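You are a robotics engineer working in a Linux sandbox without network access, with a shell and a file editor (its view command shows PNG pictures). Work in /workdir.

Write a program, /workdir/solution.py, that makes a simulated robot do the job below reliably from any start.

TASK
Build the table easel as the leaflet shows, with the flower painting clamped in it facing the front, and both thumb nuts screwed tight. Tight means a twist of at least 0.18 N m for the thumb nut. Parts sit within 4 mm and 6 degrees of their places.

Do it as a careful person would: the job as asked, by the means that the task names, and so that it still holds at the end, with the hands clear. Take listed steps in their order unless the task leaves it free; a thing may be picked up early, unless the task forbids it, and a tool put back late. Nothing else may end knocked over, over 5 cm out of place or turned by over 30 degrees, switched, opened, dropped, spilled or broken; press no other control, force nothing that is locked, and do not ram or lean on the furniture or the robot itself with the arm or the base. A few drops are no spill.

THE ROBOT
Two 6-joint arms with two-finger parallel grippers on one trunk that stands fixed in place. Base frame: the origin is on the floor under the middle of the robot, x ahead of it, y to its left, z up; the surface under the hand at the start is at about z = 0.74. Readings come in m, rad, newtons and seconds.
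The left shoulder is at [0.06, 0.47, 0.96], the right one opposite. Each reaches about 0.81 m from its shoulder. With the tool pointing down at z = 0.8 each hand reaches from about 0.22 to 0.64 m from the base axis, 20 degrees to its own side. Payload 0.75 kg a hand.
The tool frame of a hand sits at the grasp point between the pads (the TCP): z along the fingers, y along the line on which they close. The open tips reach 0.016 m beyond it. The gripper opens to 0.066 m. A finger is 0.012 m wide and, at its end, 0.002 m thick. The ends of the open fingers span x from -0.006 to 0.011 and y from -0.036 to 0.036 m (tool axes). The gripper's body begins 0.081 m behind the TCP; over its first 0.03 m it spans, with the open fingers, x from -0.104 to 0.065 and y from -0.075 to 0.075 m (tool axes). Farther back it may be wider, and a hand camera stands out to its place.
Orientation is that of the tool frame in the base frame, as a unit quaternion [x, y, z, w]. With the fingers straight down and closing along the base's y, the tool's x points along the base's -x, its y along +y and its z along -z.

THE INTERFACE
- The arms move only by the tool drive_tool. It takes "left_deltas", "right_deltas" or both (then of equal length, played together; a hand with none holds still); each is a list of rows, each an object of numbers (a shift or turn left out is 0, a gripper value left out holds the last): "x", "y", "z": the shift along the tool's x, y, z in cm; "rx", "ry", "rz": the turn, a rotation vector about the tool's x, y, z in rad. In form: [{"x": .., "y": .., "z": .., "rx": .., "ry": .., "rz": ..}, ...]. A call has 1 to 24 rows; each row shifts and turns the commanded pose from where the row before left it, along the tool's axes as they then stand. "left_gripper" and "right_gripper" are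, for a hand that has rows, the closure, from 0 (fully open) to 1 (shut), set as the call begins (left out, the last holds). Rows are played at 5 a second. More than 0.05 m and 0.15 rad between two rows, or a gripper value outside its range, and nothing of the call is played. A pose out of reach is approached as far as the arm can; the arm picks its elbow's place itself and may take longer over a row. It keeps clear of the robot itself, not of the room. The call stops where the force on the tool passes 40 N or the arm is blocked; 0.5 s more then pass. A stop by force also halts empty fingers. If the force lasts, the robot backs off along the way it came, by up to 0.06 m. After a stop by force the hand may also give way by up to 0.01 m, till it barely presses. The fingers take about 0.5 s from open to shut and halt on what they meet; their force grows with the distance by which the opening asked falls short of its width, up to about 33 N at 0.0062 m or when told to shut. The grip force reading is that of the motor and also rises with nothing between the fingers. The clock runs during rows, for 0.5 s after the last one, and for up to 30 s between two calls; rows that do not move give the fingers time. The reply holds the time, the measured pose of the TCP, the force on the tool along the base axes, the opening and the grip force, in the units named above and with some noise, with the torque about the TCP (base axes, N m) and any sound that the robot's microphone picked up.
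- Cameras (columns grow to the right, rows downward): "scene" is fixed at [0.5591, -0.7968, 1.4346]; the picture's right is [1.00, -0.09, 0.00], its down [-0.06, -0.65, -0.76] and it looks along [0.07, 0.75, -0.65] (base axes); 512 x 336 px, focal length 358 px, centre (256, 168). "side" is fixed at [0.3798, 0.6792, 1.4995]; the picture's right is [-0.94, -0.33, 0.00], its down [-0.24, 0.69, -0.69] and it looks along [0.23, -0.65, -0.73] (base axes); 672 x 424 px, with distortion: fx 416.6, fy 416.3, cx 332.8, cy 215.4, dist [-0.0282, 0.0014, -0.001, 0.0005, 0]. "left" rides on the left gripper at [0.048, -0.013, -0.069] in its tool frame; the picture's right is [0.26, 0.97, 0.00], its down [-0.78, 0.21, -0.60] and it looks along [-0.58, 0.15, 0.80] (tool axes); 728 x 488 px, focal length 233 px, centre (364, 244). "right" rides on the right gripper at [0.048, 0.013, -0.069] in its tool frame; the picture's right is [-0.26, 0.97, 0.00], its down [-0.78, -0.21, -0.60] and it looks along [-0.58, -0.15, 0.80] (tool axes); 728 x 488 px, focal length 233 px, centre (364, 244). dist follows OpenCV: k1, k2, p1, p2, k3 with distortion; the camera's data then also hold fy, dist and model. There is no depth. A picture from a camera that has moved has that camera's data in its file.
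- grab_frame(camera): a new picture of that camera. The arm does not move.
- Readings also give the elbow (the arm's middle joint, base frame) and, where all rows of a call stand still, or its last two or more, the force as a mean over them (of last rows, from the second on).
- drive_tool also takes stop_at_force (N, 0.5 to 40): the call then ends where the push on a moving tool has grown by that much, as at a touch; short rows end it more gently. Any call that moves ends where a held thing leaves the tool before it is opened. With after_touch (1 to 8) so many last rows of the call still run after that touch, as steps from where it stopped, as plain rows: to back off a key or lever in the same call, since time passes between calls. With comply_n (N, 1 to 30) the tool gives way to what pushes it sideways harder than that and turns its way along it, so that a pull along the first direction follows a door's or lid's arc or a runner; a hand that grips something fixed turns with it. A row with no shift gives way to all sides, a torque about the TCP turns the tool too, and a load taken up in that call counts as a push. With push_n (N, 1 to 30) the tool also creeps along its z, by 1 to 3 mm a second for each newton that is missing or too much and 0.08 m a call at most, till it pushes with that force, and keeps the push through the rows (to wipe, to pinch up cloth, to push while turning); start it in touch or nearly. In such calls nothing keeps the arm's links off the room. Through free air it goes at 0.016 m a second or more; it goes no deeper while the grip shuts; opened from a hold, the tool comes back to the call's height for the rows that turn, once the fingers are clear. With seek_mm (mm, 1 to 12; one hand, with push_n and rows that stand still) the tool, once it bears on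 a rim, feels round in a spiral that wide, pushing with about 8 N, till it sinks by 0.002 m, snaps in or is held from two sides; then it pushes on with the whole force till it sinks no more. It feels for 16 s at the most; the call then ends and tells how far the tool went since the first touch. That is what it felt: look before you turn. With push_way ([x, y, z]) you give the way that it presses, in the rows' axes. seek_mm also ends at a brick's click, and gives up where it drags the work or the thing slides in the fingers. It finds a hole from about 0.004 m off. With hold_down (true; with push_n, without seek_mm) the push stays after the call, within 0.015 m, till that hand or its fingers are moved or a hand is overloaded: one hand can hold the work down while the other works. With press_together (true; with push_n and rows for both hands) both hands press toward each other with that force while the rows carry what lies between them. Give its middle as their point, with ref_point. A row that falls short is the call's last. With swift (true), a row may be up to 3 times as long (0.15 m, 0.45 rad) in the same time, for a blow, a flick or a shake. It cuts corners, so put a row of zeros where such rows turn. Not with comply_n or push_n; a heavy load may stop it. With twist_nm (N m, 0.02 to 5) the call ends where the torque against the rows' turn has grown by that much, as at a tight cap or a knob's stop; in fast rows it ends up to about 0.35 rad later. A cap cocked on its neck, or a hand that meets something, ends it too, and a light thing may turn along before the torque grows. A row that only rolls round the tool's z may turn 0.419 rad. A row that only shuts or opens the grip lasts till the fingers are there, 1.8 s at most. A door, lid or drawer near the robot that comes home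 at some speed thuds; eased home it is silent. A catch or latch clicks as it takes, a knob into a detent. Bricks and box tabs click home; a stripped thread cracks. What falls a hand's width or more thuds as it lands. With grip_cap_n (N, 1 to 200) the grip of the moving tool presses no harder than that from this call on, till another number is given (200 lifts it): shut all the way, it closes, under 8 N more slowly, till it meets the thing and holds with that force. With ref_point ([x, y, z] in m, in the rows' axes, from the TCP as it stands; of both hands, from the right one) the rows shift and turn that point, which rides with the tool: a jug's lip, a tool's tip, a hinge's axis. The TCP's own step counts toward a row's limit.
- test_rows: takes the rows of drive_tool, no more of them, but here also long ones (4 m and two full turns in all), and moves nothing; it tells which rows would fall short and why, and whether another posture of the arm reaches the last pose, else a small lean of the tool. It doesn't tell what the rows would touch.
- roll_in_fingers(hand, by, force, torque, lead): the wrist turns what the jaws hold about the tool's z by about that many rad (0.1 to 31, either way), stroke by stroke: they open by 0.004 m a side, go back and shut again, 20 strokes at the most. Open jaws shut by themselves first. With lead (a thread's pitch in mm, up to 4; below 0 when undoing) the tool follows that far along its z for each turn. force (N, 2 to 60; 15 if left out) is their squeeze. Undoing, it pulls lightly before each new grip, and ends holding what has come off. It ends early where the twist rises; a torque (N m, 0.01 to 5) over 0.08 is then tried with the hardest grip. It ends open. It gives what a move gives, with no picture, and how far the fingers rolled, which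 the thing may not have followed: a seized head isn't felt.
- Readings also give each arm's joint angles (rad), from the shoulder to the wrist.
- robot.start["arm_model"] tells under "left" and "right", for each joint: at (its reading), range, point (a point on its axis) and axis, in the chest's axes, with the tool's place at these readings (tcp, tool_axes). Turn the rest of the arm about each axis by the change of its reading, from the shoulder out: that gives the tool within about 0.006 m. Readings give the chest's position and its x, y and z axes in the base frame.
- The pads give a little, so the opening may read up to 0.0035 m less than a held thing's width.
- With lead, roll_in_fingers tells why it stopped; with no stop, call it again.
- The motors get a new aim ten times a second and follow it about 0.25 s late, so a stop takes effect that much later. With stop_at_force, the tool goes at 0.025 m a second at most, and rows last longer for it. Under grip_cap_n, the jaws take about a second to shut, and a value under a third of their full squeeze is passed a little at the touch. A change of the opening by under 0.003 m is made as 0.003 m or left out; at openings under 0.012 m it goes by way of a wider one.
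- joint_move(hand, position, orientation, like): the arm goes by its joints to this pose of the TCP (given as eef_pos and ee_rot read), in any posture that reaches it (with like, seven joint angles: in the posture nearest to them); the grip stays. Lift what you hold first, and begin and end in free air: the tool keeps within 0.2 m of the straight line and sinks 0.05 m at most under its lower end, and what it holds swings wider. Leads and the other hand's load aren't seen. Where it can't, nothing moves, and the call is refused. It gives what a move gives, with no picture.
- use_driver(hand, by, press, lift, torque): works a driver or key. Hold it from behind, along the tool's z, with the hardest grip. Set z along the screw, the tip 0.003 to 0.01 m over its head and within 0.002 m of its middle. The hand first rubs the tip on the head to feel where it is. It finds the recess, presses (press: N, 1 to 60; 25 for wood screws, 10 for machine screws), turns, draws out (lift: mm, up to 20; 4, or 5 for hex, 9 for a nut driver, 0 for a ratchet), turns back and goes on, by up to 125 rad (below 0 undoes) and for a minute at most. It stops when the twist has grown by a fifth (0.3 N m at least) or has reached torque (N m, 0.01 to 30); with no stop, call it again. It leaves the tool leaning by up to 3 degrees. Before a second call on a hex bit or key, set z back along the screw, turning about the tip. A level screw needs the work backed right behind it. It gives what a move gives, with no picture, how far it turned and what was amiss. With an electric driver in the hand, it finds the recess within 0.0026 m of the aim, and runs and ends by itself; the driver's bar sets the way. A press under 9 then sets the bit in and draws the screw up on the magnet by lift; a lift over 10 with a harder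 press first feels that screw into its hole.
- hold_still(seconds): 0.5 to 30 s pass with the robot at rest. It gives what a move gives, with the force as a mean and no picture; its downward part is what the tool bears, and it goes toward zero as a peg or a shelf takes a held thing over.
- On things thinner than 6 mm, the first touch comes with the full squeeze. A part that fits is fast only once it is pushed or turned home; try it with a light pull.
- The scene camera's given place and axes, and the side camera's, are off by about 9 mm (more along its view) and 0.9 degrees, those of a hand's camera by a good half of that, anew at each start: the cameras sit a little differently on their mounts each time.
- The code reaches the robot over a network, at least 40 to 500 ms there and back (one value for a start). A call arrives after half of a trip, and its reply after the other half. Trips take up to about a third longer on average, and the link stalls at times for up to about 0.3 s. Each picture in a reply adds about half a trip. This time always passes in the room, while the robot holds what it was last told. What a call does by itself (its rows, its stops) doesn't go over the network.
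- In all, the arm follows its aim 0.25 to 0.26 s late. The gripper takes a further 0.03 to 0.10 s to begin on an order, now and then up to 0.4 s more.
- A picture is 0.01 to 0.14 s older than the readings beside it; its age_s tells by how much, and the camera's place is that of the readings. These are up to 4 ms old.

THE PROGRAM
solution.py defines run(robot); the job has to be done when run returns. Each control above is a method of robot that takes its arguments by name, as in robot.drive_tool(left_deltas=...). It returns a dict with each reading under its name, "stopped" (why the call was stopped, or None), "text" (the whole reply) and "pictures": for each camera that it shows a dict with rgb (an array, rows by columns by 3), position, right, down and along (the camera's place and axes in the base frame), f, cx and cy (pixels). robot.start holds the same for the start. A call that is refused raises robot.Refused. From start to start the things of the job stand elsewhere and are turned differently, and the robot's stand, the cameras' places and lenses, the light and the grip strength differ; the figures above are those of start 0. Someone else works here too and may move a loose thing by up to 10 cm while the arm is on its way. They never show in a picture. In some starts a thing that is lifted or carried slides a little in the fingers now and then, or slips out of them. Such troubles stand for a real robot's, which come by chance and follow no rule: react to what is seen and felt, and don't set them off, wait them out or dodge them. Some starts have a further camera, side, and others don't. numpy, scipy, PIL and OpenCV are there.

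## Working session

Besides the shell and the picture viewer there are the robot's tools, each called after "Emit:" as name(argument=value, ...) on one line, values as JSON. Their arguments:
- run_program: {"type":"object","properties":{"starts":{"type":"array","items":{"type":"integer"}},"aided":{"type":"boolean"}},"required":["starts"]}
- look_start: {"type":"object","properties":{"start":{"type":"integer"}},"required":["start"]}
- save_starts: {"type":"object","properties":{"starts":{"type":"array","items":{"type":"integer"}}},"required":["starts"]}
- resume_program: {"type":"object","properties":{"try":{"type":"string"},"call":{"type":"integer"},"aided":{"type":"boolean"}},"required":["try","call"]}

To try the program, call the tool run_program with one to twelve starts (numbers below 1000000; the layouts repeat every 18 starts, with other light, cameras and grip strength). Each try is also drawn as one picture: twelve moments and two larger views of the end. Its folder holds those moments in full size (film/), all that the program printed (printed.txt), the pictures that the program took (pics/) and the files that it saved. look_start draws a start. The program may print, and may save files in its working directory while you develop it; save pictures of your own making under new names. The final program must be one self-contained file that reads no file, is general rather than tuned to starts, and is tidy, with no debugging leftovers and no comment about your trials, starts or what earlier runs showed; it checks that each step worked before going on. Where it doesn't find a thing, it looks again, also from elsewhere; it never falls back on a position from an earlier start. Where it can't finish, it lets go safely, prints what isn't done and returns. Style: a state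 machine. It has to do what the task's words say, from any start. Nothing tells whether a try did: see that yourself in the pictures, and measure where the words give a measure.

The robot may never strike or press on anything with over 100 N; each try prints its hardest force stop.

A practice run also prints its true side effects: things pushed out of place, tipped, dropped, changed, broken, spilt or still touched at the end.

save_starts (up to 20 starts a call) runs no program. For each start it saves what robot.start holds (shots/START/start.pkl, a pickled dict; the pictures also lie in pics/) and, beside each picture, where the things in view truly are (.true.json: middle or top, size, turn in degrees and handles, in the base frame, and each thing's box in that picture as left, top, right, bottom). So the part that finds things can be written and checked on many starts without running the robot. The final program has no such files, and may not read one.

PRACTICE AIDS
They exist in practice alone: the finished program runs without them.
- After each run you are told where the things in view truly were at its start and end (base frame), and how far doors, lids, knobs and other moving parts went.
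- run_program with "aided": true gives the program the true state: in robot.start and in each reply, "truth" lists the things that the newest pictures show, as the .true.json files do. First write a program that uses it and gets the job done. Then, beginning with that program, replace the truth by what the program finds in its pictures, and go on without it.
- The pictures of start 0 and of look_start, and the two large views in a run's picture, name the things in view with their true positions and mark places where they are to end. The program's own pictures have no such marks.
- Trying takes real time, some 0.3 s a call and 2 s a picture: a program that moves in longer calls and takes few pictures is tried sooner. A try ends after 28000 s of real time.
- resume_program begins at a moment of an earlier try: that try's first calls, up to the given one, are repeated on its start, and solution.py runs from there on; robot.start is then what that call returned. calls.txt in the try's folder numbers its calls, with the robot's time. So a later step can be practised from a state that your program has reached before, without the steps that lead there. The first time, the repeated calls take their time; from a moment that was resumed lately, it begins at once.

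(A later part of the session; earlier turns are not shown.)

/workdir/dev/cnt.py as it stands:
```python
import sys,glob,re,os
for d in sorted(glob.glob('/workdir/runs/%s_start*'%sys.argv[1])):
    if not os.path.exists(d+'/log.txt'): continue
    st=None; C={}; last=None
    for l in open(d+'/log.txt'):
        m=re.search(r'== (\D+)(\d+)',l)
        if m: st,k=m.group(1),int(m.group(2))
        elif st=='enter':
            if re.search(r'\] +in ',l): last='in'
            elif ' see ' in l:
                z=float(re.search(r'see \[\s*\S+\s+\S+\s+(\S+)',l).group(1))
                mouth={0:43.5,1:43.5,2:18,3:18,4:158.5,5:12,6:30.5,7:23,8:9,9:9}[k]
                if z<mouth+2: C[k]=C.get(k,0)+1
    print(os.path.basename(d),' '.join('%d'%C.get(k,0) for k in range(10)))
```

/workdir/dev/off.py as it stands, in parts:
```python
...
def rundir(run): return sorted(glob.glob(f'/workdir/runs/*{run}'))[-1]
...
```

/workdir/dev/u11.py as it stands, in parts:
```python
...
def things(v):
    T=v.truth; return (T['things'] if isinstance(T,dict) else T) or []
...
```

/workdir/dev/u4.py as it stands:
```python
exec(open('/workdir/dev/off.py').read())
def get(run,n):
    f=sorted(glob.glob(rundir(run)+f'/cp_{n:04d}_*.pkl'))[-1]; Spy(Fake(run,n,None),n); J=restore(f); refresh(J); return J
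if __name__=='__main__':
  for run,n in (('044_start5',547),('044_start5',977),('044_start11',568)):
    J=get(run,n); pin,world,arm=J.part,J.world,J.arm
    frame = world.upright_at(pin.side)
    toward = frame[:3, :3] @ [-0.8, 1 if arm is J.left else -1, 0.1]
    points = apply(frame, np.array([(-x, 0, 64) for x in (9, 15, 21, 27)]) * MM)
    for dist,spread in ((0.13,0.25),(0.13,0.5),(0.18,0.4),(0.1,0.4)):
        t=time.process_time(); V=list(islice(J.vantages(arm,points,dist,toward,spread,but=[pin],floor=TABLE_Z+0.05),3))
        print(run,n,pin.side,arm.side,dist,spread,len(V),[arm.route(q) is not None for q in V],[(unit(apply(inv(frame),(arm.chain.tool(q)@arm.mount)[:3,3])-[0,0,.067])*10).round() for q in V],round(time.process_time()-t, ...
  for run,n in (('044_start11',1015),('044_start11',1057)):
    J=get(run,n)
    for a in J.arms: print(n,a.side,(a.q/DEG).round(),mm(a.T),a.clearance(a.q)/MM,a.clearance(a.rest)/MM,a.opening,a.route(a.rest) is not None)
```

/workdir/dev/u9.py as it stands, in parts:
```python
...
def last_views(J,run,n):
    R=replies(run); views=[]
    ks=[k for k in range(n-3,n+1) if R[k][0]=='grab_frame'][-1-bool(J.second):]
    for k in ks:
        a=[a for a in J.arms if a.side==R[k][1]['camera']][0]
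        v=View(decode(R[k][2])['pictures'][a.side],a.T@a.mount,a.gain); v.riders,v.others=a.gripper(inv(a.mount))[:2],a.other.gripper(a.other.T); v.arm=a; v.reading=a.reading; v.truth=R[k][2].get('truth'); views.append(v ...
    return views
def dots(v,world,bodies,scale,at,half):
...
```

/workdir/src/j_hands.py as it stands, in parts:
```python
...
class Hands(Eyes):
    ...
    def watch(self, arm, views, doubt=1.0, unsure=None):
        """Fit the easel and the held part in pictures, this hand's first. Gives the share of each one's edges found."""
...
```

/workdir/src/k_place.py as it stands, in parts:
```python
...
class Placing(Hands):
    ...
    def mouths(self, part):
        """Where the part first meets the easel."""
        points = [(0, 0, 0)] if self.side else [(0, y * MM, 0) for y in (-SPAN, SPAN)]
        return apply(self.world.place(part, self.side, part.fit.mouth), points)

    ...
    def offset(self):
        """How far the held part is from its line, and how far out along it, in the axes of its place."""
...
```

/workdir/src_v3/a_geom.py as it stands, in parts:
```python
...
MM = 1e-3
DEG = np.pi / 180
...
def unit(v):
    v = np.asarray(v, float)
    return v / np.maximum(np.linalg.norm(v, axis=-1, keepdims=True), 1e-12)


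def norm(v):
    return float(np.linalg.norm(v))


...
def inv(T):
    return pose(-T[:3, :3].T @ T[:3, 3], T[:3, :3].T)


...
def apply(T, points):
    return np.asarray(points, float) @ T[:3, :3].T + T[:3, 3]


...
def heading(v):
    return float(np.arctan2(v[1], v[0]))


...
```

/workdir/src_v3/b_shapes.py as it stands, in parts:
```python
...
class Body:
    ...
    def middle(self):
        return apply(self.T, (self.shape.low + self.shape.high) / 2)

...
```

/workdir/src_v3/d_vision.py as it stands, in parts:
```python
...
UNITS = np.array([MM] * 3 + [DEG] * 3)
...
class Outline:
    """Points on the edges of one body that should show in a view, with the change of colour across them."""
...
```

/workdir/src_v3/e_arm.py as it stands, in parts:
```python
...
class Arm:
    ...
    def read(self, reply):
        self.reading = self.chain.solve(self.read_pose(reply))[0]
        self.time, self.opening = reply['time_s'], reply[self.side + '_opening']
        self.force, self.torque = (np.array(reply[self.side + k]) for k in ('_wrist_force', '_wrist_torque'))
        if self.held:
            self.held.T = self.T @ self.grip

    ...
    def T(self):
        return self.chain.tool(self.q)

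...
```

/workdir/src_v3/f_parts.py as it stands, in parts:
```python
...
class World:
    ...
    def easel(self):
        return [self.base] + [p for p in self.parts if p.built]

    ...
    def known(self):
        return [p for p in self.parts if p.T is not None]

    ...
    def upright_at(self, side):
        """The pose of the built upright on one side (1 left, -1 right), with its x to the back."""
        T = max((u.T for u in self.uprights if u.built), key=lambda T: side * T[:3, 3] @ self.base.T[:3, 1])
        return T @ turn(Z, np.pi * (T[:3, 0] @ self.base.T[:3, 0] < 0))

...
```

View /tmp/v.png

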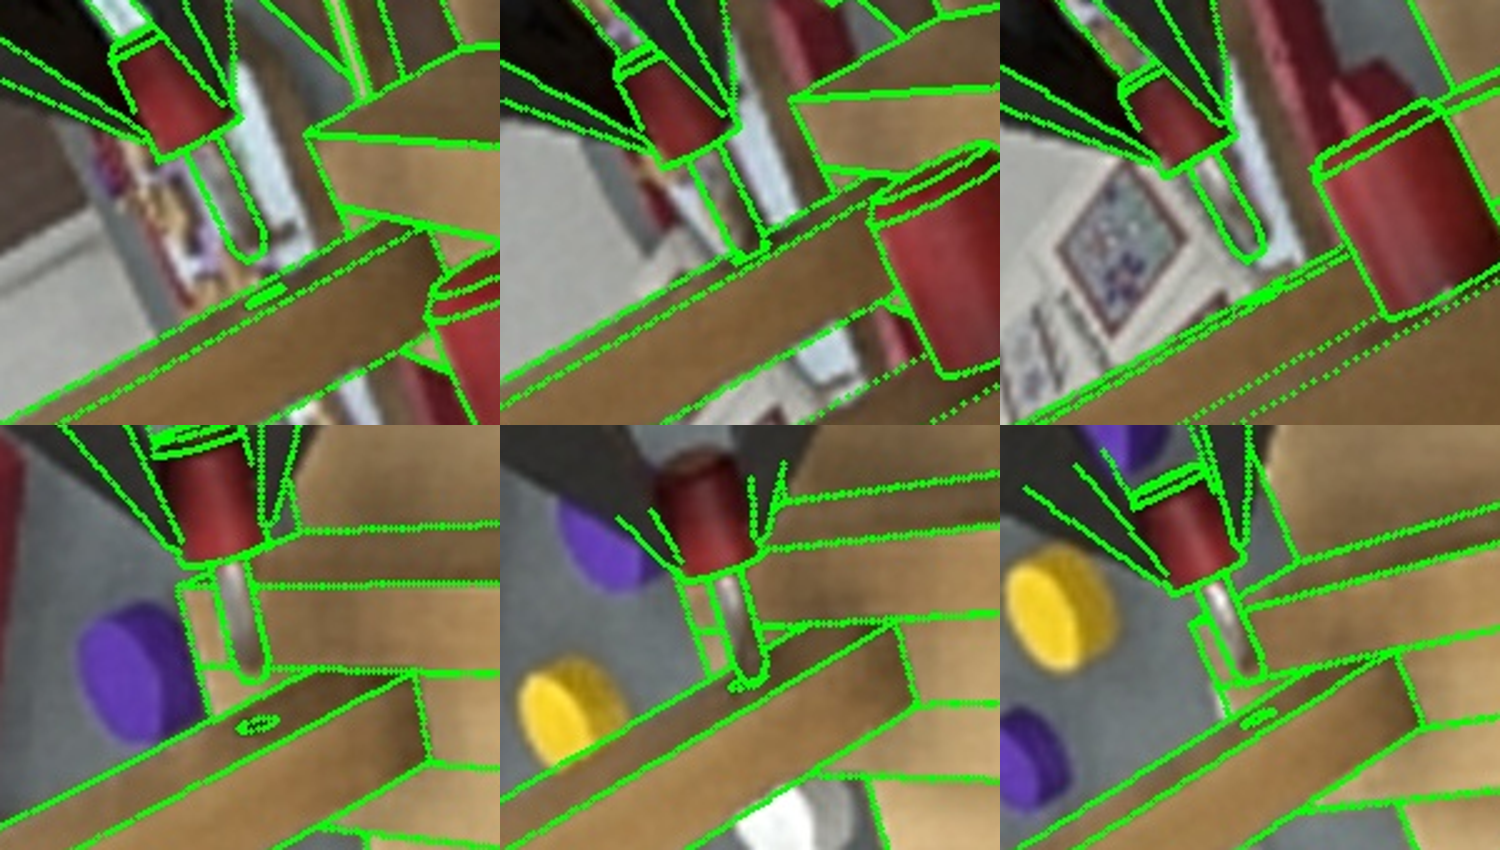

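```bash
cd /workdir && awk -F'[][]' '$2>=394 && $2<=453' runs/047_start17/log.txt | cut -c1-150 | sed 's/  */ /g' | cut -c1-75; sed -n 1,175p src/e_arm.py
```

```text
[394] see [-1.1 0.1 23.9 0.5 -0.1 -0.1] ba75/391 up85/134 up77/93 st84/35 s
[395] == enter3 t=791
[396] in 21.9 [ 1. 0.3 20.8 0.3 -0.1 -0.3] [-2. -4. 1.4]
[397] in 18.8 [ 1.4 0.1 17.8 -0.1 0.1 -0.2] [-2.3 -4.3 2.1]
[399] in 23.7 [-2.5 -0.6 25.5 -0. 0.2 0.1] [-2.1 -4.1 0.7]
[400] in 23.0 [ 1. 0.9 22.5 -0.1 -0.1 -0.2] [-2.2 -4.1 2. ]
[401] in 20.5 [ 0.5 0.3 20.5 -0.1 -0.1 0.1] [-2.7 -4.7 1.5]
[402] in 18.5 [ 0.3 -0.5 18. -0.1 -0.2 -0.1] [-2.4 -4.1 1.8]
[403] in 16.0 [-0. 0.6 16.1 0.1 -0.2 0. ] [-5.4 -6.4 2.1]
[404] in 14.1 [ 0.1 0.9 14.9 0.1 -0.2 -0. ] [-4.9 -6.2 1.7]
[405] in 12.9 [ 0.1 1. 14.7 0.1 -0.2 -0. ] [-5.4 -6.4 2.7]
[406] in 11.7 [ 0.2 1.6 12.8 0.1 -0.2 -0. ] [-5.3 -5.4 2.9]
[408] see [ 0.3 2.8 17.9 -0.7 -1.1 -0.1] ba77/369 up86/135 up71/103 st91/32
[410] in 22.7 [ 1.2 0.5 21.9 -0.1 -0.1 -0. ] [-2.3 -3.4 2.1]
[411] in 19.9 [ 0.7 0.1 19.4 0. 0.2 0.2] [-2.4 -3.1 2.4]
[412] in 17.4 [ 0.4 0.1 18. 0.1 -0.1 0.1] [-4.2 -4. 3.1]
[413] in 16.0 [ 0.2 0.1 17.5 -0.1 0.1 -0.4] [-5.3 -6.1 3.2]
[414] in 14.5 [ 0.2 1.1 15.8 -0.1 0.2 0.1] [-5.4 -5.3 3.4]
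[415] in 12.8 [ 0.4 1.4 14.4 -0. 0.1 0.1] [-5.6 -4.7 2.2]
[417] see [ 0.5 2.6 17.7 -0.7 -0.2 0.1] ba78/382 up84/136 up70/107 st91/33 
[420] see [-2.6 0.3 25.7 0.2 0.5 0.5] ba74/394 up87/137 up80/94 st88/32 st5
[421] in 23.2 [-0.4 -0.6 23.4 -0. 0.1 -0.1] [-1.2 -1.9 1.7]
[422] in 21.4 [-1. -0.2 22.1 0.1 -0. -0.2] [-2.6 -2.6 1.9]
[423] in 20.1 [ 0.3 -0.6 19.5 -0.2 0.3 0. ] [-2.4 -4.1 2.3]
[424] in 17.5 [ 0.5 0.8 17.6 0. -0. -0.1] [-1.8 -3.4 1.6]
[425] in 15.6 [ 0.4 0.8 17.4 0. -0. -0.1] [-4.5 -5.1 2.9]
[426] in 14.4 [-0.7 1.6 16. 0.1 0.1 0.2] [-5.7 -6.7 3.6]
[427] in 13.0 [-0.4 2.1 14. 0.2 0.2 0.1] [-5.3 -5.8 1.9]
[429] see [-0.4 2.6 17.8 -0.6 -0.5 -0.1] ba79/380 up87/136 up75/105 st91/31
[431] in 23.3 [-0.1 0.5 23.5 0. 0.1 -0.1] [-1.3 -1.1 -1.4]
[432] in 21.5 [ 0.9 0. 21.3 0.2 -0.3 0.2] [-1.9 -3.4 1.6]
[433] in 19.3 [-0.5 0.1 18.8 0. 0.3 0.2] [-2.3 -2.7 1.8]
[434] in 16.8 [-0.3 0.4 18.1 0.2 0.2 0.2] [-5. -5.4 2.8]
[435] in 15.1 [-0.6 0.7 16.5 -0.1 0.1 0.1] [-4.4 -3.7 3. ]
[436] in 13.5 [-0.4 1.1 15.4 -0.1 -0. -0.1] [-5.1 -6.9 2. ]
[437] in 12.4 [-0.1 1.2 14.3 0.1 0. -0.1] [-5.5 -5.7 2.2]
[439] see [-0.1 2.3 17.7 -1. -0.2 -0.2] ba77/381 up85/136 up78/105 st91/31 
[441] in 23.1 [-0.4 0.1 23.1 0.2 -0. 0. ] [-2.7 -4.6 0.7]
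[442] in 21.1 [ 0.2 0.6 20.8 0.1 -0.1 -0.2] [-1.9 -3.8 1.5]
[443] in 18.8 [ 0.5 0.1 18.7 0. -0.1 -0.1] [-2.6 -3.8 1.5]
[444] in 16.7 [ 0.4 0.1 17.3 -0.1 -0.1 -0.1] [-6.5 -5.3 3.4]
[445] in 15.3 [ 0.4 0.1 17.2 -0.1 -0. 0.1] [-5.5 -5.6 3.2]
[446] in 14.2 [-0.1 0.8 15.9 -0.1 0.2 0.1] [-5.6 -7. 2.5]
[447] in 12.9 [ 0.1 0.6 14.6 -0. 0.3 0.2] [-5.4 -4.1 2. ]
[448] in 11.6 [ 0.2 0.8 13.1 -0.1 0.1 -0.1] [-5.6 -5.6 2.7]
[450] see [ 0.2 1.9 18. -1.5 -0. -0.2] ba78/381 up85/136 up75/110 st84/30 s
[453] see [-0.2 0.1 24.7 -0.5 0.7 0.5] ba76/394 up84/137 up78/105 st82/31 s


# ---------------------------------------------------------------- the arms

class Trouble(Exception):
    """A step did not work; the text says what was seen."""


def finger_shape(side):
    tip = [(x, y, 15.95) for x in (-1.23, 8.54) for y in (-0.08, 1.8)]
    wedge = tip + [(-17.8, 4.5, -30), (-17.8, 14, -30), (17.7, 3.6, -30), (17.7, 21.9, -30)]
    root = [(x, y, z) for z, xs, ys in ((-22, (-15, 17), (2.5, 21)), (-36, (-21, 31), (3, 27)),
                                        (-58, (-27, 37), (3, 29)), (-76, (-20, 28), (0, 28))) for x in xs for y in ys]
    return Shape([Solid(np.array(wedge) * [1, side, 1], BLACK), Solid(np.array(root) * [1, side, 1], BLACK, False)])


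def balls(*groups):
    """Rows of (x, y, z, radius) in metres from groups of (xs, ys, zs, radius) in mm."""
    return np.array([(x, y, z, r) for xs, ys, zs, r in groups for x in xs for y in ys for z in zs]) * MM


FINGERS = {side: finger_shape(side) for side in (-1, 1)}
HOUSING = Shape([Solid([(a, b, c) for a in x for b in y for c in z], BLACK, False) for x, y, z in (
    ((-20, 27), (-75, 75), (-100, -76)), ((-36, 25), (-30, 30), (-230, -100)), ((-106, -20), (-22, 22), (-130, -88)),
    ((27, 65), (-26, 26), (-88, -70)))])
FINGER_BALLS = balls(((-0.5, 3.7, 8), (1.2,), (14.6,), 1.4), ((-2, 3.5, 8.5), (2.8,), (9,), 2.3),
                     ((-3.5, 3, 8.5), (4.7,), (1,), 3.4), ((-6, 2, 9), (7,), (-8,), 4.8),
                     ((-8, 1, 10), (9.5,), (-19,), 6.4), ((-11, 2, 15), (13,), (-31,), 9),
                     ((-13, 5, 23), (15,), (-46,), 12), ((-13, 5, 22), (15,), (-64,), 13))
HOUSING_BALLS = balls(((-7, 14), (-62, -37, -12, 12, 37, 62), (-88,), 15), ((-8,), (-15, 15), (-117,), 28),
                      ((-86, -60), (-6, 6), (-109,), 24), ((36, 54), (-15, 15), (-79,), 13),
                      ((0,), (0,), (-160, -200), 42))
FURNITURE = [Body('the robot', Shape([box((-300, 205), (-650, 650), (0, 840))]), np.eye(4))]
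JERK = np.array([0.07, 0.09, 0.11, 0.13, 0.12, 0.14]) * DEG
SUBSETS = [np.flatnonzero([n >> j & 1 for j in range(6)]) for n in range(1, 64)]
FULL_OPENING, NO_CAP = 66 * MM, 200
WAIST_STIFFNESS = 60  # N m per rad


class Lead:
    """How far the aim must lead the joints so that they move, learnt on the way by a Kalman filter.

    The state is the skew between the commanded and the read frame, the sag under weight, the play, and a local rest.
    """

    SKEW, SAG, PLAY, LOCAL = slice(0, 6), slice(6, 12), slice(12, 18), slice(18, 24)

    def __init__(self, chain, q):
        self.chain = chain
        play = np.array([0.26, 0.64, 0.38, 0.14, 0.13, 0.28])
        self.x = np.r_[np.zeros(6), 0, 1.3, 1.2, 5, 3, 0, play, np.zeros(6)] * DEG
        self.doubt = np.diag(np.r_[np.zeros(6), 0, 0.3, 0.5, 1.5, 2, 0, 0.04 + 0.1 * play, np.zeros(6)] * DEG) ** 2
        self.restart(q)
        self.learn(q, np.zeros(6), -self.joints(q, 0), np.full(6, True), 0.6 * self.x[self.PLAY])

    def restart(self, q):
        """The aim has been set anew to about where the tool is."""
        self.centre, self.x[self.SKEW] = pose(self.chain.tool(q)[:3, 3]), 0
        self.doubt[self.SKEW] = self.doubt[:, self.SKEW] = 0
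        self.doubt[self.SKEW, self.SKEW] = np.diag(np.repeat([7, 1], 3) * UNITS) ** 2

    def levers(self, q):
        elbow, wrist, _ = self.chain.joints(q)
        middles = (wrist + self.chain.tool(q)[:3, 3]) / 2, (elbow + wrist) / 2, (self.chain.shoulder + elbow) / 2
        masses = [1, 1, 1, 1, 1, 1], [0, 0.7, 0.7, 0, 0, 0], [0, 0.8, 0, 0, 0, 0]
        return sum(self.chain.jacobian(q, middle)[2] * mass for middle, mass in zip(middles, masses))

    def joints(self, q, way):
        return self.levers(q) * self.x[self.SAG] + way * self.x[self.PLAY] + self.x[self.LOCAL]

    def aim(self, q, way):
        return nudged(self.centre, self.x[self.SKEW]) @ inv(self.centre) @ self.chain.tool(q + self.joints(q, way))

    def age(self, travel):
        keep = np.ones(24)
        keep[self.LOCAL] = np.exp(-travel / 0.6)
        noise = np.r_[np.repeat([0.1, 0.01], 3) * UNITS, np.zeros(12),
                      np.sqrt(0.04 ** 2 + 0.15 ** 2 * (1 - keep[self.LOCAL] ** 2)) * DEG]
        self.x, self.doubt = self.x * keep, self.doubt * np.outer(keep, keep) + np.diag(noise ** 2)

    def learn(self, q, way, short, which, noise=JERK):
        """Some joints, on their way, stopped short of q."""
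        H = np.c_[np.linalg.inv(self.chain.jacobian(q, self.centre[:3, 3])), np.diag(self.levers(q)), np.diag(way),
                  np.eye(6)][which]
        gain = self.doubt @ H.T @ np.linalg.inv(H @ self.doubt @ H.T + np.diag(1.3 * noise[which]) ** 2)
        self.x, self.doubt = self.x + gain @ short[which], self.doubt - gain @ H @ self.doubt


class Arm:
    """One arm in true joint angles q: the readings plus the offsets that calibration finds."""

    def __init__(self, side, robot, world):
        start = robot.start
        self.side, self.robot, self.world, self.other = side, robot, world, None
        self.chain = Chain(start['arm_model'][side], np.array(start['chest position']))
        self.offset, self.gain = np.zeros(6), np.ones(3)
        self.given_mount = self.mount = inv(self.read_pose(start)) @ camera_pose(start['pictures'][side])
        self.lens = View(start['pictures'][side], np.eye(4), self.gain)
        self.held = self.grip = self.span = None
        out, sight = (unit([1, -k * np.sign(self.chain.shoulder[1]), 0]) for k in (0.25, 1.6))
        parked = pose(self.chain.shoulder + 0.33 * out + 0.08 * Z, np.column_stack([-sight, np.cross(sight, -Z), -Z]))
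        self.rest = self.chain.solve(parked)[0]  # hand down and high, with its camera toward the easel
        self.claim = []  # joint angles that this arm is about to pass through
        self.read(start)
        self.aim, self.asked = self.read_pose(start), self.opening
        self.lead = Lead(self.chain, self.reading)

    def read_pose(self, reply):
        return pose(reply[self.side + '_eef_pos'], Rotation.from_quat(reply[self.side + '_ee_rot']).as_matrix())

    def read(self, reply):
        self.reading = self.chain.solve(self.read_pose(reply))[0]
        self.time, self.opening = reply['time_s'], reply[self.side + '_opening']
        self.force, self.torque = (np.array(reply[self.side + k]) for k in ('_wrist_force', '_wrist_torque'))
        if self.held:
            self.held.T = self.T @ self.grip

    @property
    def q(self):
        return self.reading + self.offset

    @property
    def T(self):
        return self.chain.tool(self.q)

    def hold(self, body):
        self.span = self.span if body is self.held else self.opening
        self.held, self.grip = body, body and inv(self.T) @ body.T

    def gripper(self, T):
        fingers = [Body('finger', FINGERS[s], T @ pose(s * Y * self.opening / 2)) for s in (-1, 1)]
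        return fingers + [Body('housing', HOUSING, T)]

    def view(self):
        view = View(self.robot.grab_frame(camera=self.side)['pictures'][self.side], self.T @ self.mount, self.gain)
        view.riders, view.others = self.gripper(inv(self.mount))[:2], self.other.gripper(self.other.T)
        view.reading, view.arm = self.reading, self
        return view

    # ---- moving

    def send(self, aims, **options):
        """Play poses as rows. Says whether all were played."""
        rows = []
        for T in aims:
            step = inv(self.aim) @ T
            shift, spin = step[:3, 3], rotvec(step[:3, :3])
            count = int(max(norm(shift) / 0.048, norm(spin) / 0.145)) + 1
            for k in range(count):
                row = np.r_[100 * shift @ rot(spin * k / count), spin] / count
                rows.append(dict(zip(('x', 'y', 'z', 'rx', 'ry', 'rz'), map(float, row))))
            self.aim = T
        options[self.side + '_gripper'] = float(np.clip(1 - self.asked / FULL_OPENING, 0, 1))
        for k in range(0, len(rows), 24):
            reply = self.robot.drive_tool(**{self.side + '_deltas': rows[k:k + 24]}, **options)
            self.read(reply)
            self.other.read(reply)
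            self.halt = reply['stopped'] or next((key for key in reply if 'out of reach' in key), None)
            if self.halt:
                self.aim = self.read_pose(reply)
                self.lead.restart(self.reading)
            if self.held and self.opening < 0.6 * self.span:
                raise Trouble(f'the {self.held.name} has left the fingers')
            if self.halt:
                return False
        return True

    def follow(self, path, free=True, ease=True, wait=0, **options):
        """After some rows' wait, go through joint angles, a row each, and end with the aim eased back into the play."""
        path = np.vstack([self.q, path]) - self.offset
        steps = np.diff(path, axis=0)
        ways = np.where(np.abs(steps) > 1e-5, np.sign(steps), 0)
        self.lead.age(np.abs(steps).sum(0).max())
        aims = [self.lead.aim(q, way) for q, way in zip(path[1:], ways)]
        aims += aims[-1:] * min(len(aims), 2) + [self.lead.aim(path[-1], ways[-1] / 2)] * ease
```

```bash
cd /workdir && cat > /tmp/a.py <<'E'
exec(open('/workdir/dev/u9.py').read().split("\nif __name__")[0])
ims=[]
for run,n in (('047_start17',395),('047_start17',548),('047_start8',None),('047_start12',288)):
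    if n is None: n=int(os.path.basename(sorted(glob.glob(rundir(run)+'/cp_*_enter2@*'))[0])[3:7])
    J=get(run,n); V=last_views(J,run,n); J.watch(J.arm,V); v=V[1]
    m=J.mouths(J.part)[0]-0.008*J.world.base.T[:3,0]
    print(run,J.offset()/UNITS,[(x['centre'],x['yaw'],x['tilt']) for x in (V[0].truth['things'] if isinstance(V[0].truth,dict) else V[0].truth) if x['name']=='stop pin'],J.part.middle(),np.arccos(J.part.T[2,2])/DEG, (apply(inv(J.world.upright_at(J.side)),v.T[:3,3])-[0,0,.067])/MM)
    ims.append(dots(v,J.world,J.world.easel()+[J.part],9,m,40))
cv2.imwrite('/tmp/v.png',np.vstack([np.hstack(ims[:2]),np.hstack(ims[2:])]))
E
python /tmp/a.py
```

```text
047_start17 [-1.1  0.3 23.9  0.7 -0.2 -0.1] [([0.528, -0.027, 0.812], -70.0, 87), ([0.507, 0.096, 0.815], 110.0, 92)] [ 0.5 -0.   0.8] 90.53997087882487 [-53.6 259.3  38.8]
047_start17 [-1.1  0.7 24.3 -0.1  0.5 -0.7] [([0.577, -0.02, 0.811], -53.0, 84), ([0.522, 0.091, 0.815], 128.0, 92)] [ 0.6 -0.   0.8] 89.9524988388003 [-78.9 209.3 175.9]
047_start8 [ 0.4 -0.4 23.8 -1.  -0.5  0.5] [([0.345, -0.107, 0.757], 118.0, 0), ([0.45, 0.088, 0.814], -67.0, 88)] [0.4 0.1 0.8] 90.38863036535837 [-100.1   54.2  133. ]
047_start12 [-0.4 -0.  23.8  0.6 -0.4  0.1] [([0.471, 0.121, 0.814], -67.0, 89), ([0.455, -0.237, 0.765], -160.0, 0)] [0.5 0.1 0.8] 90.00914650120396 [-116.2  -82.6  112.7]
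```

View /tmp/v.png

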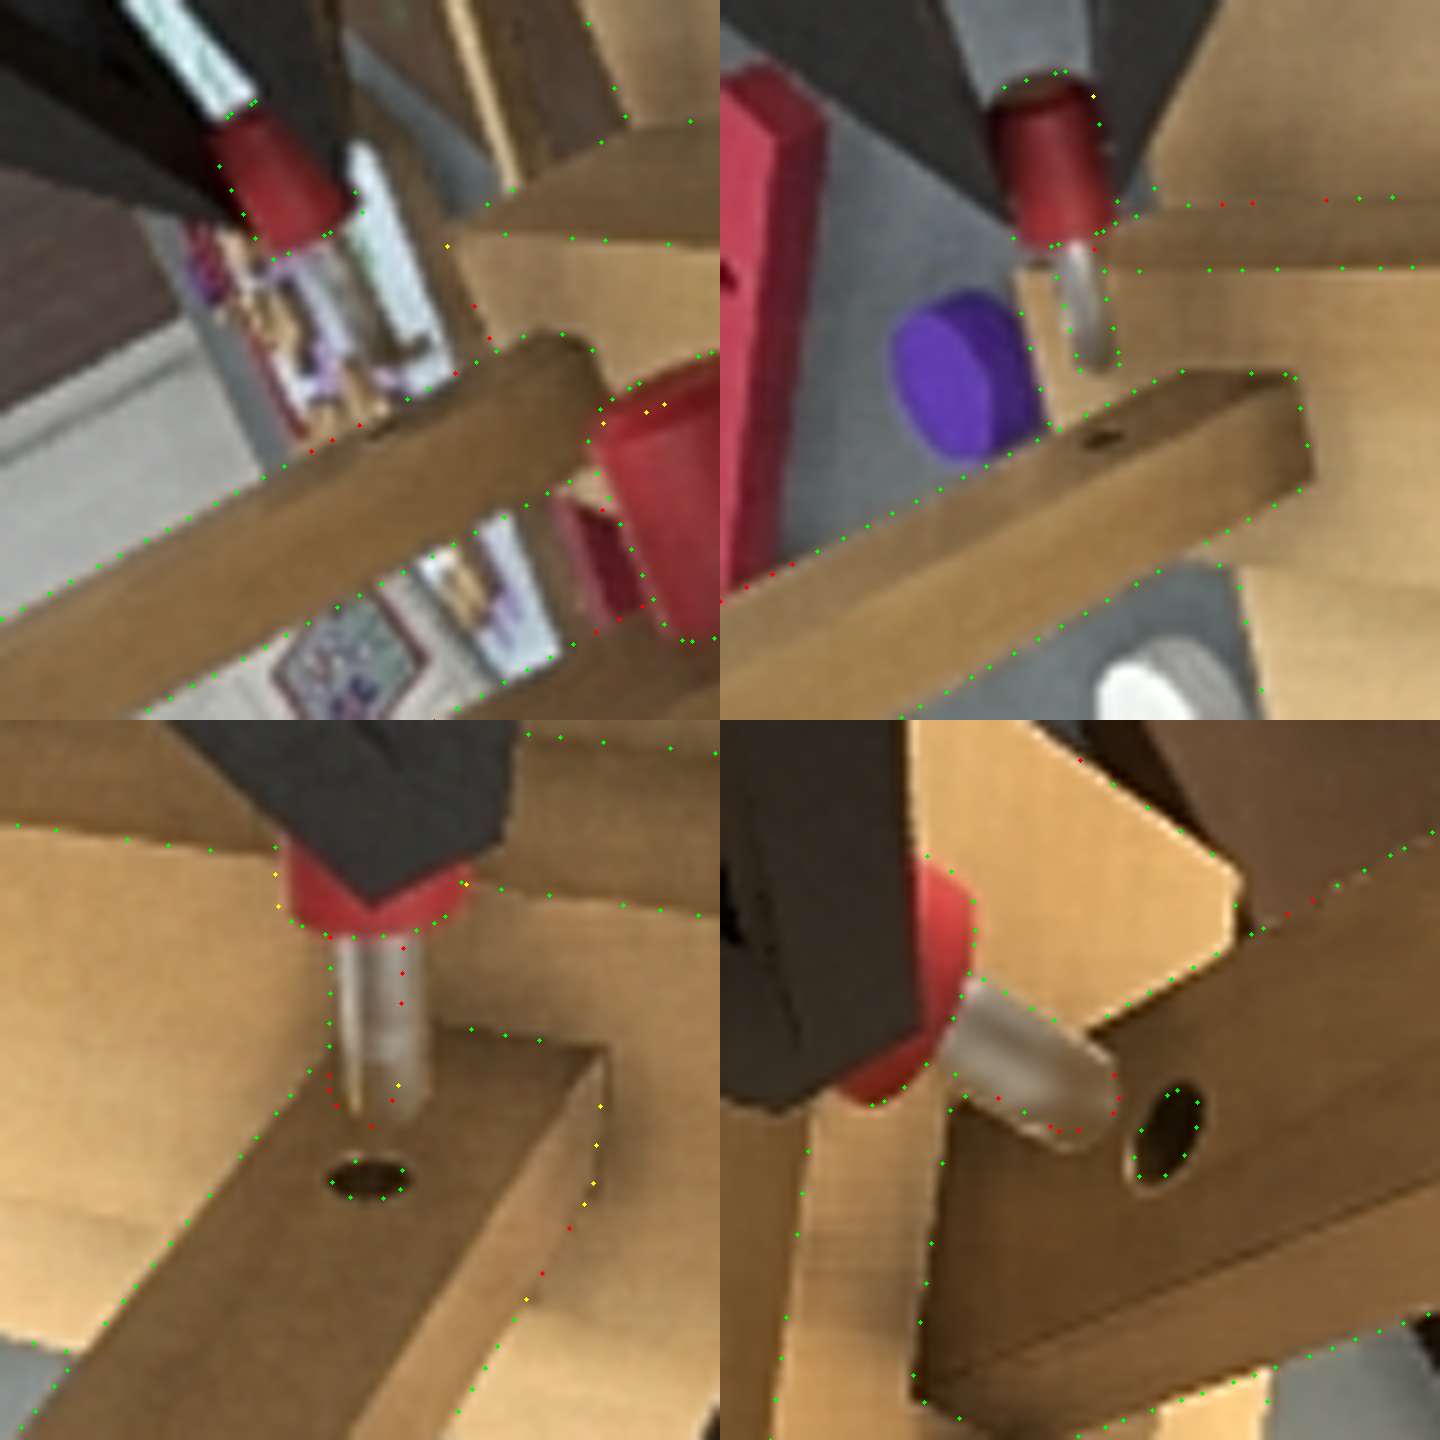

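```bash
cd /workdir && cat > dev/u13.py <<'E'
exec(open('/workdir/dev/u11.py').read().split("\nfor d in")[0])
import subprocess
N={l.split()[0]:l.split()[1:] for l in subprocess.check_output(['python','/workdir/dev/cnt.py',sys.argv[1]],text=True).splitlines()}
for d in sorted(glob.glob('/workdir/runs/%s_start*'%sys.argv[1])):
    run=os.path.basename(d)
    for k in (2,3):
      for f in sorted(glob.glob(d+f'/cp_*_enter{k}@*.pkl')):
        n=int(os.path.basename(f)[3:7]); J=get(run,n); V=last_views(J,run,n); J.watch(J.arm,V); a=J.arm; p=J.part
        T=things(V[0])+things(V[-1]); P=min([x for x in T if x['name']=='stop pin'],key=lambda x:norm(np.array(x['centre'])-p.middle()))
        U=min([x for x in T if x['name']=='easel upright'],key=lambda x:norm(np.array(x['centre'])-p.middle()))
        ang=np.arccos(unit(V[0].T[:3,3]-p.T[:3,3])@p.T[:3,2])/DEG
        w=(apply(inv(J.world.upright_at(J.side)),V[-1].T[:3,3])-[0,0,.067])/MM
        yaw=(heading(p.T[:3,2])/DEG-P['yaw']+90+90)%180-90
        print(run,k,a.side[0],'n',N[run][k],'los %2d'%ang,'closing z %.1f'%abs(a.T[2,1]),'watch',(w/10).round().astype(int),'tilt err %.1f yaw err %.1f'%(np.arccos(p.T[2,2])/DEG-P['tilt'],yaw),'pts',[len(Outline(v,p,J.world.known())) for v in V],flush=True)
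E
python dev/u13.py '04[457]' 2>&1 | grep -v hold
```

```text
044_start11 2 r n 1 los 28 closing z 0.9 watch [-9  9 11] tilt err 0.7 yaw err -1.5 pts [5, 41]
044_start11 3 r n 1 los 22 closing z 0.2 watch [-9 17  5] tilt err -2.4 yaw err -1.8 pts [0, 15]
044_start18 2 r n 2 los 13 closing z 0.3 watch [-6 14  3] tilt err -0.0 yaw err 0.9 pts [48, 48]
044_start18 3 r n 1 los 21 closing z 0.2 watch [-8 18  5] tilt err -3.1 yaw err 0.9 pts [54, 15]
044_start5 2 r n 1 los  7 closing z 0.9 watch [-2 14  1] tilt err -0.1 yaw err -1.9 pts [46, 20]
044_start5 3 r n 1 los 26 closing z 0.0 watch [-9 16  6] tilt err -3.1 yaw err 2.0 pts [44, 17]
044_start6 2 r n 3 los 11 closing z 0.9 watch [-10   7  12] tilt err -0.1 yaw err -1.0 pts [53, 26]
044_start6 3 r n 1 los 25 closing z 0.0 watch [-8 16  5] tilt err -2.4 yaw err -0.4 pts [51, 13]
045_start13 2 r n 2 los  8 closing z 0.9 watch [-6 17  5] tilt err -0.2 yaw err -1.2 pts [37, 37]
045_start13 3 r n 2 los 82 closing z 0.9 watch [-9  4  9] tilt err 0.3 yaw err -0.3 pts [50, 52]
045_start14 2 r n 1 los 13 closing z 0.2 watch [-6 13  4] tilt err -1.2 yaw err -37.2 pts [25, 41]
045_start14 3 r n 2 los 81 closing z 0.8 watch [-6 12 11] tilt err 0.8 yaw err -1.4 pts [59, 41]
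045_start15 2 r n 2 los 20 closing z 0.8 watch [-6  9  9] tilt err 1.2 yaw err -2.0 pts [27, 52]
045_start15 3 r n 3 los 25 closing z 0.8 watch [-10  21  -1] tilt err -1.5 yaw err -0.7 pts [22, 15]
045_start16 2 r n 1 los 19 closing z 0.7 watch [-8 10  9] tilt err 0.2 yaw err -1.0 pts [34, 33]
045_start16 3 r n 1 los 84 closing z 0.9 watch [-6  8 11] tilt err 1.6 yaw err -1.3 pts [59, 49]
045_start18 2 r n 2 los 13 closing z 0.0 watch [-5 12  4] tilt err -0.5 yaw err 0.5 pts [53, 53]
045_start18 3 r n 1 los 20 closing z 0.8 watch [-10  19  -1] tilt err -1.5 yaw err 0.8 pts [53, 18]
047_start10 2 r n 1 los 11 closing z 0.8 watch [-7  9 13] tilt err 0.2 yaw err -1.6 pts [30, 30]
047_start10 3 r n 1 los 26 closing z 0.4 watch [-6 17  5] tilt err -3.2 yaw err -0.4 pts [34, 17]
047_start12 2 l n 5 los  6 closing z 0.3 watch [-12  -8  11] tilt err 1.0 yaw err 1.8 pts [35, 25]
047_start12 3 r n 1 los 16 closing z 0.3 watch [-10  20   8] tilt err -0.9 yaw err -2.1 pts [41, 12]
047_start17 2 r n 1 los 19 closing z 0.8 watch [-6  8 10] tilt err 0.0 yaw err -1.5 pts [26, 47]
047_start17 3 r n 25 los  7 closing z 0.9 watch [-5 26  4] tilt err 3.5 yaw err 2.2 pts [30, 14]
047_start17 3 r n 25 los  7 closing z 0.8 watch [-8 21 18] tilt err 6.0 yaw err 0.9 pts [33, 22]
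047_start17 3 r n 25 los 12 closing z 0.3 watch [-10  21   0] tilt err -1.5 yaw err -0.5 pts [29, 10]
047_start3 2 r n 4 los 12 closing z 0.2 watch [-7 11  5] tilt err -0.3 yaw err 0.2 pts [45, 51]
047_start3 3 r n 1 los 22 closing z 0.8 watch [-6 10 13] tilt err 0.2 yaw err -1.7 pts [52, 32]
047_start8 2 r n 6 los 10 closing z 0.8 watch [-10   5  13] tilt err 2.4 yaw err -5.5 pts [27, 26]
047_start8 3 r n 1 los 25 closing z 0.5 watch [-12  18   2] tilt err -2.5 yaw err 0.7 pts [27, 15]
047_start9 2 r n 2 los 33 closing z 0.8 watch [-6 10 10] tilt err 0.6 yaw err -4.5 pts [42, 49]
047_start9 3 r n 3 los  5 closing z 0.5 watch [-9 20 13] tilt err 2.6 yaw err 5.5 pts [28, 16]
```

```bash
cd /workdir && cat src/i_plan.py; sed -n '/def vantages/,/def calibrate/p' src/h_look.py
```

```text
# ---------------------------------------------------------------- planning grasps

PADS = np.array([3.65, 0, 11]) * MM  # where the finger tips bear, in the tool's frame
HEAD = np.array([-23, 0, 67]) * MM  # the face of a stop pin's head, in the upright's frame
HOVER, LIFT, NOTCH = 6 * MM, 30 * MM, 7.5 * DEG


class Grasp:
    """A tool pose T in a part's frame, with the width that it spans and how poor a hold it gives.

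    Fingers that come at a lean turn the part as they shut; seated is the tool's pose after that.
    """

    def __init__(self, seated, width, cost=0.0, lean=0.0):
        self.seated, self.width, self.cost, self.lean = seated, width, cost + abs(lean) / 2, lean
        self.T = seated @ pose(PADS) @ turn(X, lean * DEG) @ pose(-PADS)


def grasps(part, leans=(0,)):
    out = []
    for point, closing, width, cost in part.grips:
        for y in (closing, -closing):
            for angle in np.arange(0, 360, 7.5) * DEG:
                z = rot(y * angle) @ np.roll(closing, 1)
                R = np.column_stack([np.cross(y, z), y, z])
                out += [Grasp(pose(np.array(point) * MM - R @ PADS, R), width * MM, cost, lean) for lean in leans]
    return out


def line(T, shift, step=12 * MM):
    """Poses from T to T moved by shift."""
    count = int(norm(shift) / step) + 2
    return np.array([shifted(T, shift * k) for k in np.linspace(0, 1, count)])


def awkwardness(arm, tools, fine=True):
    """The cost of ways (rows of tool poses): an arm is clumsy near its limits, stretched, or with a straight wrist.

    For fine work a stretched arm is worse still, as it sways.
    """
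    Q, margin = arm.chain.solve(tools)
    cost = 3 * ramp(margin, 0.08, 0) ** 2 + 12 * ramp(margin, 0.01, -0.04)
    cost += 2 * ramp(Q[..., 2], 1.1, 0.5) ** 2 + 7 * fine * ramp(Q[..., 2], 0.75, 0.5) + ramp(Q[..., 4], 0.6, 0.2) ** 2
    lowest = (tools[..., 2, :3] @ HOUSING_BALLS[:, :3].T - HOUSING_BALLS[:, 3]).min(-1) + tools[..., 2, 3]
    fair = (margin.min(-1) > -0.04) & (lowest.min(-1) > TABLE_Z) & (np.abs(np.diff(Q, axis=-2)).max((-1, -2)) < 1.2)
    return np.where(fair, cost.max(-1), np.inf)


def cramp(room):
    return np.inf if room < -2 * MM else 3 * ramp(room, 8 * MM, 1 * MM) ** 2 + 12 * ramp(room, 2.5 * MM, -2 * MM)


def way_out(arm, T, opening, ignore=(), length=35 * MM):
    """The shift that takes the open hand off T with the most room, and that room."""
    best, back = (None, -np.inf), -T[:3, 2]
    for way in (back, unit(back + Z), Z):
        Q, margin = arm.chain.solve(line(T, way * length, 7 * MM))
        if margin.min() > min(margin[0], 0) - 0.03:
            room = arm.clearance(Q, opening, ignore, load=False, other=False, enough=9 * MM).min()
            if room > best[1] + 0.5 * MM:
                best = way * length, room
            if room > 8 * MM or room < -4 * MM and way is back and arm.clearance(Q[0], opening, ignore, False, False) < 0:
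                break
    return best


def gape(grasp):
    return min(grasp.width + 16 * MM, FULL_OPENING)


def ways_to(arm, part, path, holds, fine=True):
    """For each grasp and each turn that leaves the part alike: the tool's way along the part's path, and its cost."""
    tools = np.array(path)[None, None] @ part.alike[None, :, None] @ np.array(holds)[:, None, None]
    return tools, awkwardness(arm, tools, fine)


def roomiest(arm, part, grasp, tools, costs, resting):
    """The cheapest of some ways with room for the hand; each way begins where the hand is open. Cost and number."""
    best, ignore = (np.inf, None), () if resting else [part]
    opening = gape(grasp) if resting else min(grasp.width + 8 * MM, FULL_OPENING)
    for k in np.argsort(costs)[:18]:
        if costs[k] >= best[0]:
            break
        room = way_out(arm, tools[k, 0], opening, ignore)[1]
        if room > -2 * MM:
            Q = arm.chain.solve(tools[k, 1:])[0]
            room = min(room, arm.clearance(Q, grasp.width, [part], False, False, 9 * MM).min())
        best = min(best, (costs[k] + cramp(room), k), key=lambda b: b[0])
    return best


def plan(arms, part, path, leans=(0,), extra=lambda arm, tools: 0):
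    """The best arm and grasp to take a part from where it lies along a path (listed from its end), or None."""
    holds, options, best = grasps(part, leans), [], (np.inf, None)
    for arm in arms:
        picks = ways_to(arm, part, line(part.T, Z * LIFT, LIFT), [g.T for g in holds], False)
        places = ways_to(arm, part, path, [g.seated for g in holds])
        costs = places[1] + extra(arm, places[0])
        for k, grasp in enumerate(holds):
            options.append((grasp.cost + picks[1][k].min() + costs[k].min(), arm, grasp,
                            picks[0][k], picks[1][k], places[0][k], costs[k]))
    for bound, arm, grasp, pick_tools, pick_costs, place_tools, place_costs in sorted(options, key=lambda o: o[0]):
        if bound >= best[0]:
            break
        cost, pick = roomiest(arm, part, grasp, pick_tools, pick_costs, True)
        if cost + grasp.cost + place_costs.min() < best[0]:
            more, place = roomiest(arm, part, grasp, place_tools, place_costs, False)
            if grasp.cost + cost + more < best[0]:
                best = grasp.cost + cost + more, (arm, grasp, pick, place)
    return best


def resting_places(world, part, dice):
    """Poses at which the part would lie level and free, on the boards or on the table between them."""
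    inside = around(world.worktop(), 5 * MM)
    eye = world.worktop().mean(0) + 30 * Z
    rays = unit(np.c_[AREA[inside], np.full(inside.sum(), TABLE_Z)] - eye)
    heights = np.zeros(inside.shape, np.float32)
    others = [p for p in world.known() if p is not part]
    heights[inside] = np.maximum(eye[2] + rays[:, 2] * cast(others, eye, rays)[0], TABLE_Z)
    corners = apply(part.rests[0], part.shape.corners)
    foot, half = np.r_[(corners.min(0) + corners.max(0))[:2] / 2, corners[:, 2].min()], np.ptp(corners, axis=0)[:2] / 2
    places = []
    for yaw in heading(world.home[:3, 0]) + np.arange(0, 360, 7.5) * DEG:
        out = footprint(half, yaw, 8 * MM).max(-1)
        core = footprint(np.minimum(half, 0.7 * half.max() + 8 * MM), yaw, 8 * MM).max(-1)
        top = cv2.dilate(heights, (out < 7 * MM).astype(np.uint8))
        bottom = cv2.erode(heights, (core < 4 * MM).astype(np.uint8))
        cells = np.argwhere((top - bottom < 2.5 * MM) & (np.abs(top - TABLE_Z) < 12 * MM))
        for i, j in dice.permutation(cells)[:12]:
            spot = np.r_[AREA[i, j], (top[i, j] + bottom[i, j]) / 2]
            places.append(pose(spot, about(2, yaw)) @ pose(-foot) @ part.rests[0])
    return np.array(places).reshape(-1, 4, 4)


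def costs_at(places, arm, part, grasp):
    tools = places[:, None] @ part.alike @ grasp.seated
    return awkwardness(arm, np.stack([tools, tools + pose(Z * LIFT) - np.eye(4)], axis=2)).min(1)


def linking_costs(places, arms, part, path, resting, leans=(0,)):
    """For each resting place, about what it costs to move the part between there and a path with one grasp."""
    holds, least = grasps(part, leans), np.full(len(places), np.inf)
    for arm in arms:
        tools, costs = ways_to(arm, part, path, [g.T for g in holds], not resting)
        order = [k for k in np.argsort(costs.min(1)) if costs[k].min() < np.inf]
        for k in order[::len(order) // 120 + 1]:
            cost = holds[k].cost + roomiest(arm, part, holds[k], tools[k], costs[k], resting)[0]
            if cost < np.inf:
                least = np.minimum(least, cost + costs_at(places, arm, part, holds[k]))
    return least


def sweep(arm, nut, hold):
    """The longest stroke with which a hand can turn a nut clockwise: tool poses in the nut's frame."""
    middle = heading(nut.T[:3, 3] - arm.chain.shoulder) - heading((nut.T @ hold)[:3, 2])
    stroke = np.array([turn(Z, middle - a) @ hold for a in np.arange(-16, 17) * NOTCH])
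    tools = nut.T @ stroke
    Q = arm.chain.solve(tools)[0]
    good = awkwardness(arm, np.stack([tools[:-1], tools[1:]], axis=1)) < 2
    good &= np.abs(np.diff(Q, axis=0)).max(1) < 0.4
    if good.any():
        good[good] = arm.clearance(Q[1:][good], 42 * MM, [nut], False, False, 9 * MM) > 2.5 * MM
    first, last = max(np.flatnonzero(np.diff(np.r_[0, good, 0])).reshape(-1, 2), key=np.ptp, default=(0, 0))
    return stroke[first:last + 1]


def pokes():
    """Poses of a shut hand whose foremost corner bears on a pin's head, in the upright's frame, and their costs."""
    tip, poses, costs = np.array([(x, y, 16) for x in (-1.2, 8.5) for y in (-1.8, 1.8)]) * MM, [], []
    for yaw, pitch, roll in np.mgrid[-27:28:9, 2:19:4, -90:91:15].reshape(3, -1).T * DEG:
        R = about(2, yaw) @ about(1, pitch) @ about(0, roll) @ np.column_stack([-Z, Y, X])
        ends = tip @ R.T
        foremost = ends[ends[:, 0] > ends[:, 0].max() - 0.3 * MM].mean(0)
        for low in (0, 1.2, 2.4):
            poses.append(pose(HEAD - Z * low * MM - foremost, R))
            costs.append(0.5 * low + 3 * abs(yaw))
    return np.array(poses), np.array(costs)
    def vantages(self, arm, points, distance, toward, spread, cost=None, room=20 * MM, but=(), floor=0.0):
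        """Joint angles from which the camera sees points past its fingers, the best first."""
        points, count, dice = np.atleast_2d(points), 4000, self.dice
        ways = unit(unit(toward) + spread * dice.normal(size=(count, 3)) * dice.random((count, 1)))
        across = unit(np.cross(ways, dice.normal(size=(count, 3))))
        spots = about(0, -dice.uniform(0.2, 0.6, count)) @ about(1, dice.normal(0, 0.12, count))
        ranges = distance * dice.uniform(0.9, 1.4, count)
        cameras = np.tile(np.eye(4), (count, 1, 1))
        cameras[:, :3, :3] = np.stack([across, np.cross(-ways, across), -ways], axis=-1) @ spots
        cameras[:, :3, 3] = points.mean(0) + ways * ranges[:, None]
        tools = cameras @ inv(arm.mount)
        Q, margin = arm.chain.solve(tools)
        lens = arm.lens
        pixels = lens.project((points - cameras[:, None, :3, 3]) @ cameras[:, :3, :3])[0]
        fingers = cover(lens, [(b.T, s) for b in arm.gripper(inv(arm.mount))[:2] for s in b.shape.solids], 21)
        hidden = ~lens.inside(pixels, 25) | (sample(fingers.astype(np.uint8), pixels) > 0)
        costs = (1 - ways @ unit(toward)) * 3 / max(spread, 0.3) + 2 * ranges / distance + 4 * hidden.mean(1)
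        costs += 0.25 * np.linalg.norm((Q - arm.q) * [1.5, 1.5, 1.5, 1, 1, 0.6], axis=1) if cost is None else cost(Q)
        order = [k for k in np.argsort(costs) if margin[k] > 0.08 and tools[k, 2, 3] > floor]
        bodies = [b for b in self.world.known() + arm.other.gripper(arm.other.T) if b not in but]
        for k in order[:400]:
            sight = points - cameras[k, :3, 3]
            free = cast(bodies, cameras[k, :3, 3], unit(sight))[0] > np.linalg.norm(sight, axis=1) - 10 * MM
            if free.mean() > 0.74 and arm.clearance(Q[k])[0] >= room:
                yield Q[k]

    def look(self, arm, *wishes, **more):
        """A view from the best vantage that has a free way to it, or None."""
        for q in islice(self.vantages(arm, *wishes, **more), 3):
            corners = arm.route(q)
            if corners:
                arm.travel(q, corners)
                return arm.view()
        return None

    def park(self, arm):
        """Take an arm out of the other one's way, with an empty hand wide open."""
        if norm(arm.rest - arm.q) > 0.1:
            arm.travel(arm.rest)
        if not arm.held and arm.opening < FULL_OPENING - 5 * MM:
            arm.set_jaws(FULL_OPENING)

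    def varied_views(self, arm, point, distance, count, earlier=(), floor=0.0):
        """Views of a point from postures as unlike each other as can be."""
        views = list(earlier)
        for _ in range(count):
            taken = np.array([v.reading for v in views] + [arm.reading])

            def sameness(Q):
                return -2.0 * np.minimum(cdist(Q * [2, 2, 2, 1, 1, 0.7], taken * [2, 2, 2, 1, 1, 0.7]).min(1), 1.6)

            toward = Z + 0.6 * unit((arm.chain.shoulder - point) * [1, 1, 0])
            view = self.look(arm, square(point, 0.08), distance, toward, 0.8, sameness, but=[self.world.base],
                             floor=floor)
            views += [view] if view else []
        return views[len(earlier):]

    def update(self, views):
        for view in views:
            view.T = view.arm.chain.tool(view.reading + view.arm.offset) @ view.arm.mount
            view.riders, view.gain = view.arm.gripper(inv(view.arm.mount))[:2], view.arm.gain
            view.__dict__.pop('image', None)

    def sight_base(self, view, doubt):
        """The camera's pose in the base's frame, with its spread, or None."""
        base, rest = self.world.base, self.world.base.T
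        hunt([view], Slack([base], doubt, view.T), [base])
        slack = Slack([base], (15, 5), view.T)
        share, points = fit([view], [base], [slack], self.world.known(), (12, 8, 6, 4, 3, 2))[base]
        seen, base.T = inv(base.T) @ view.T, rest
        return (view, seen, slack.spread) if share > 0.6 and points > 60 else None

    def calibrate(self):
```

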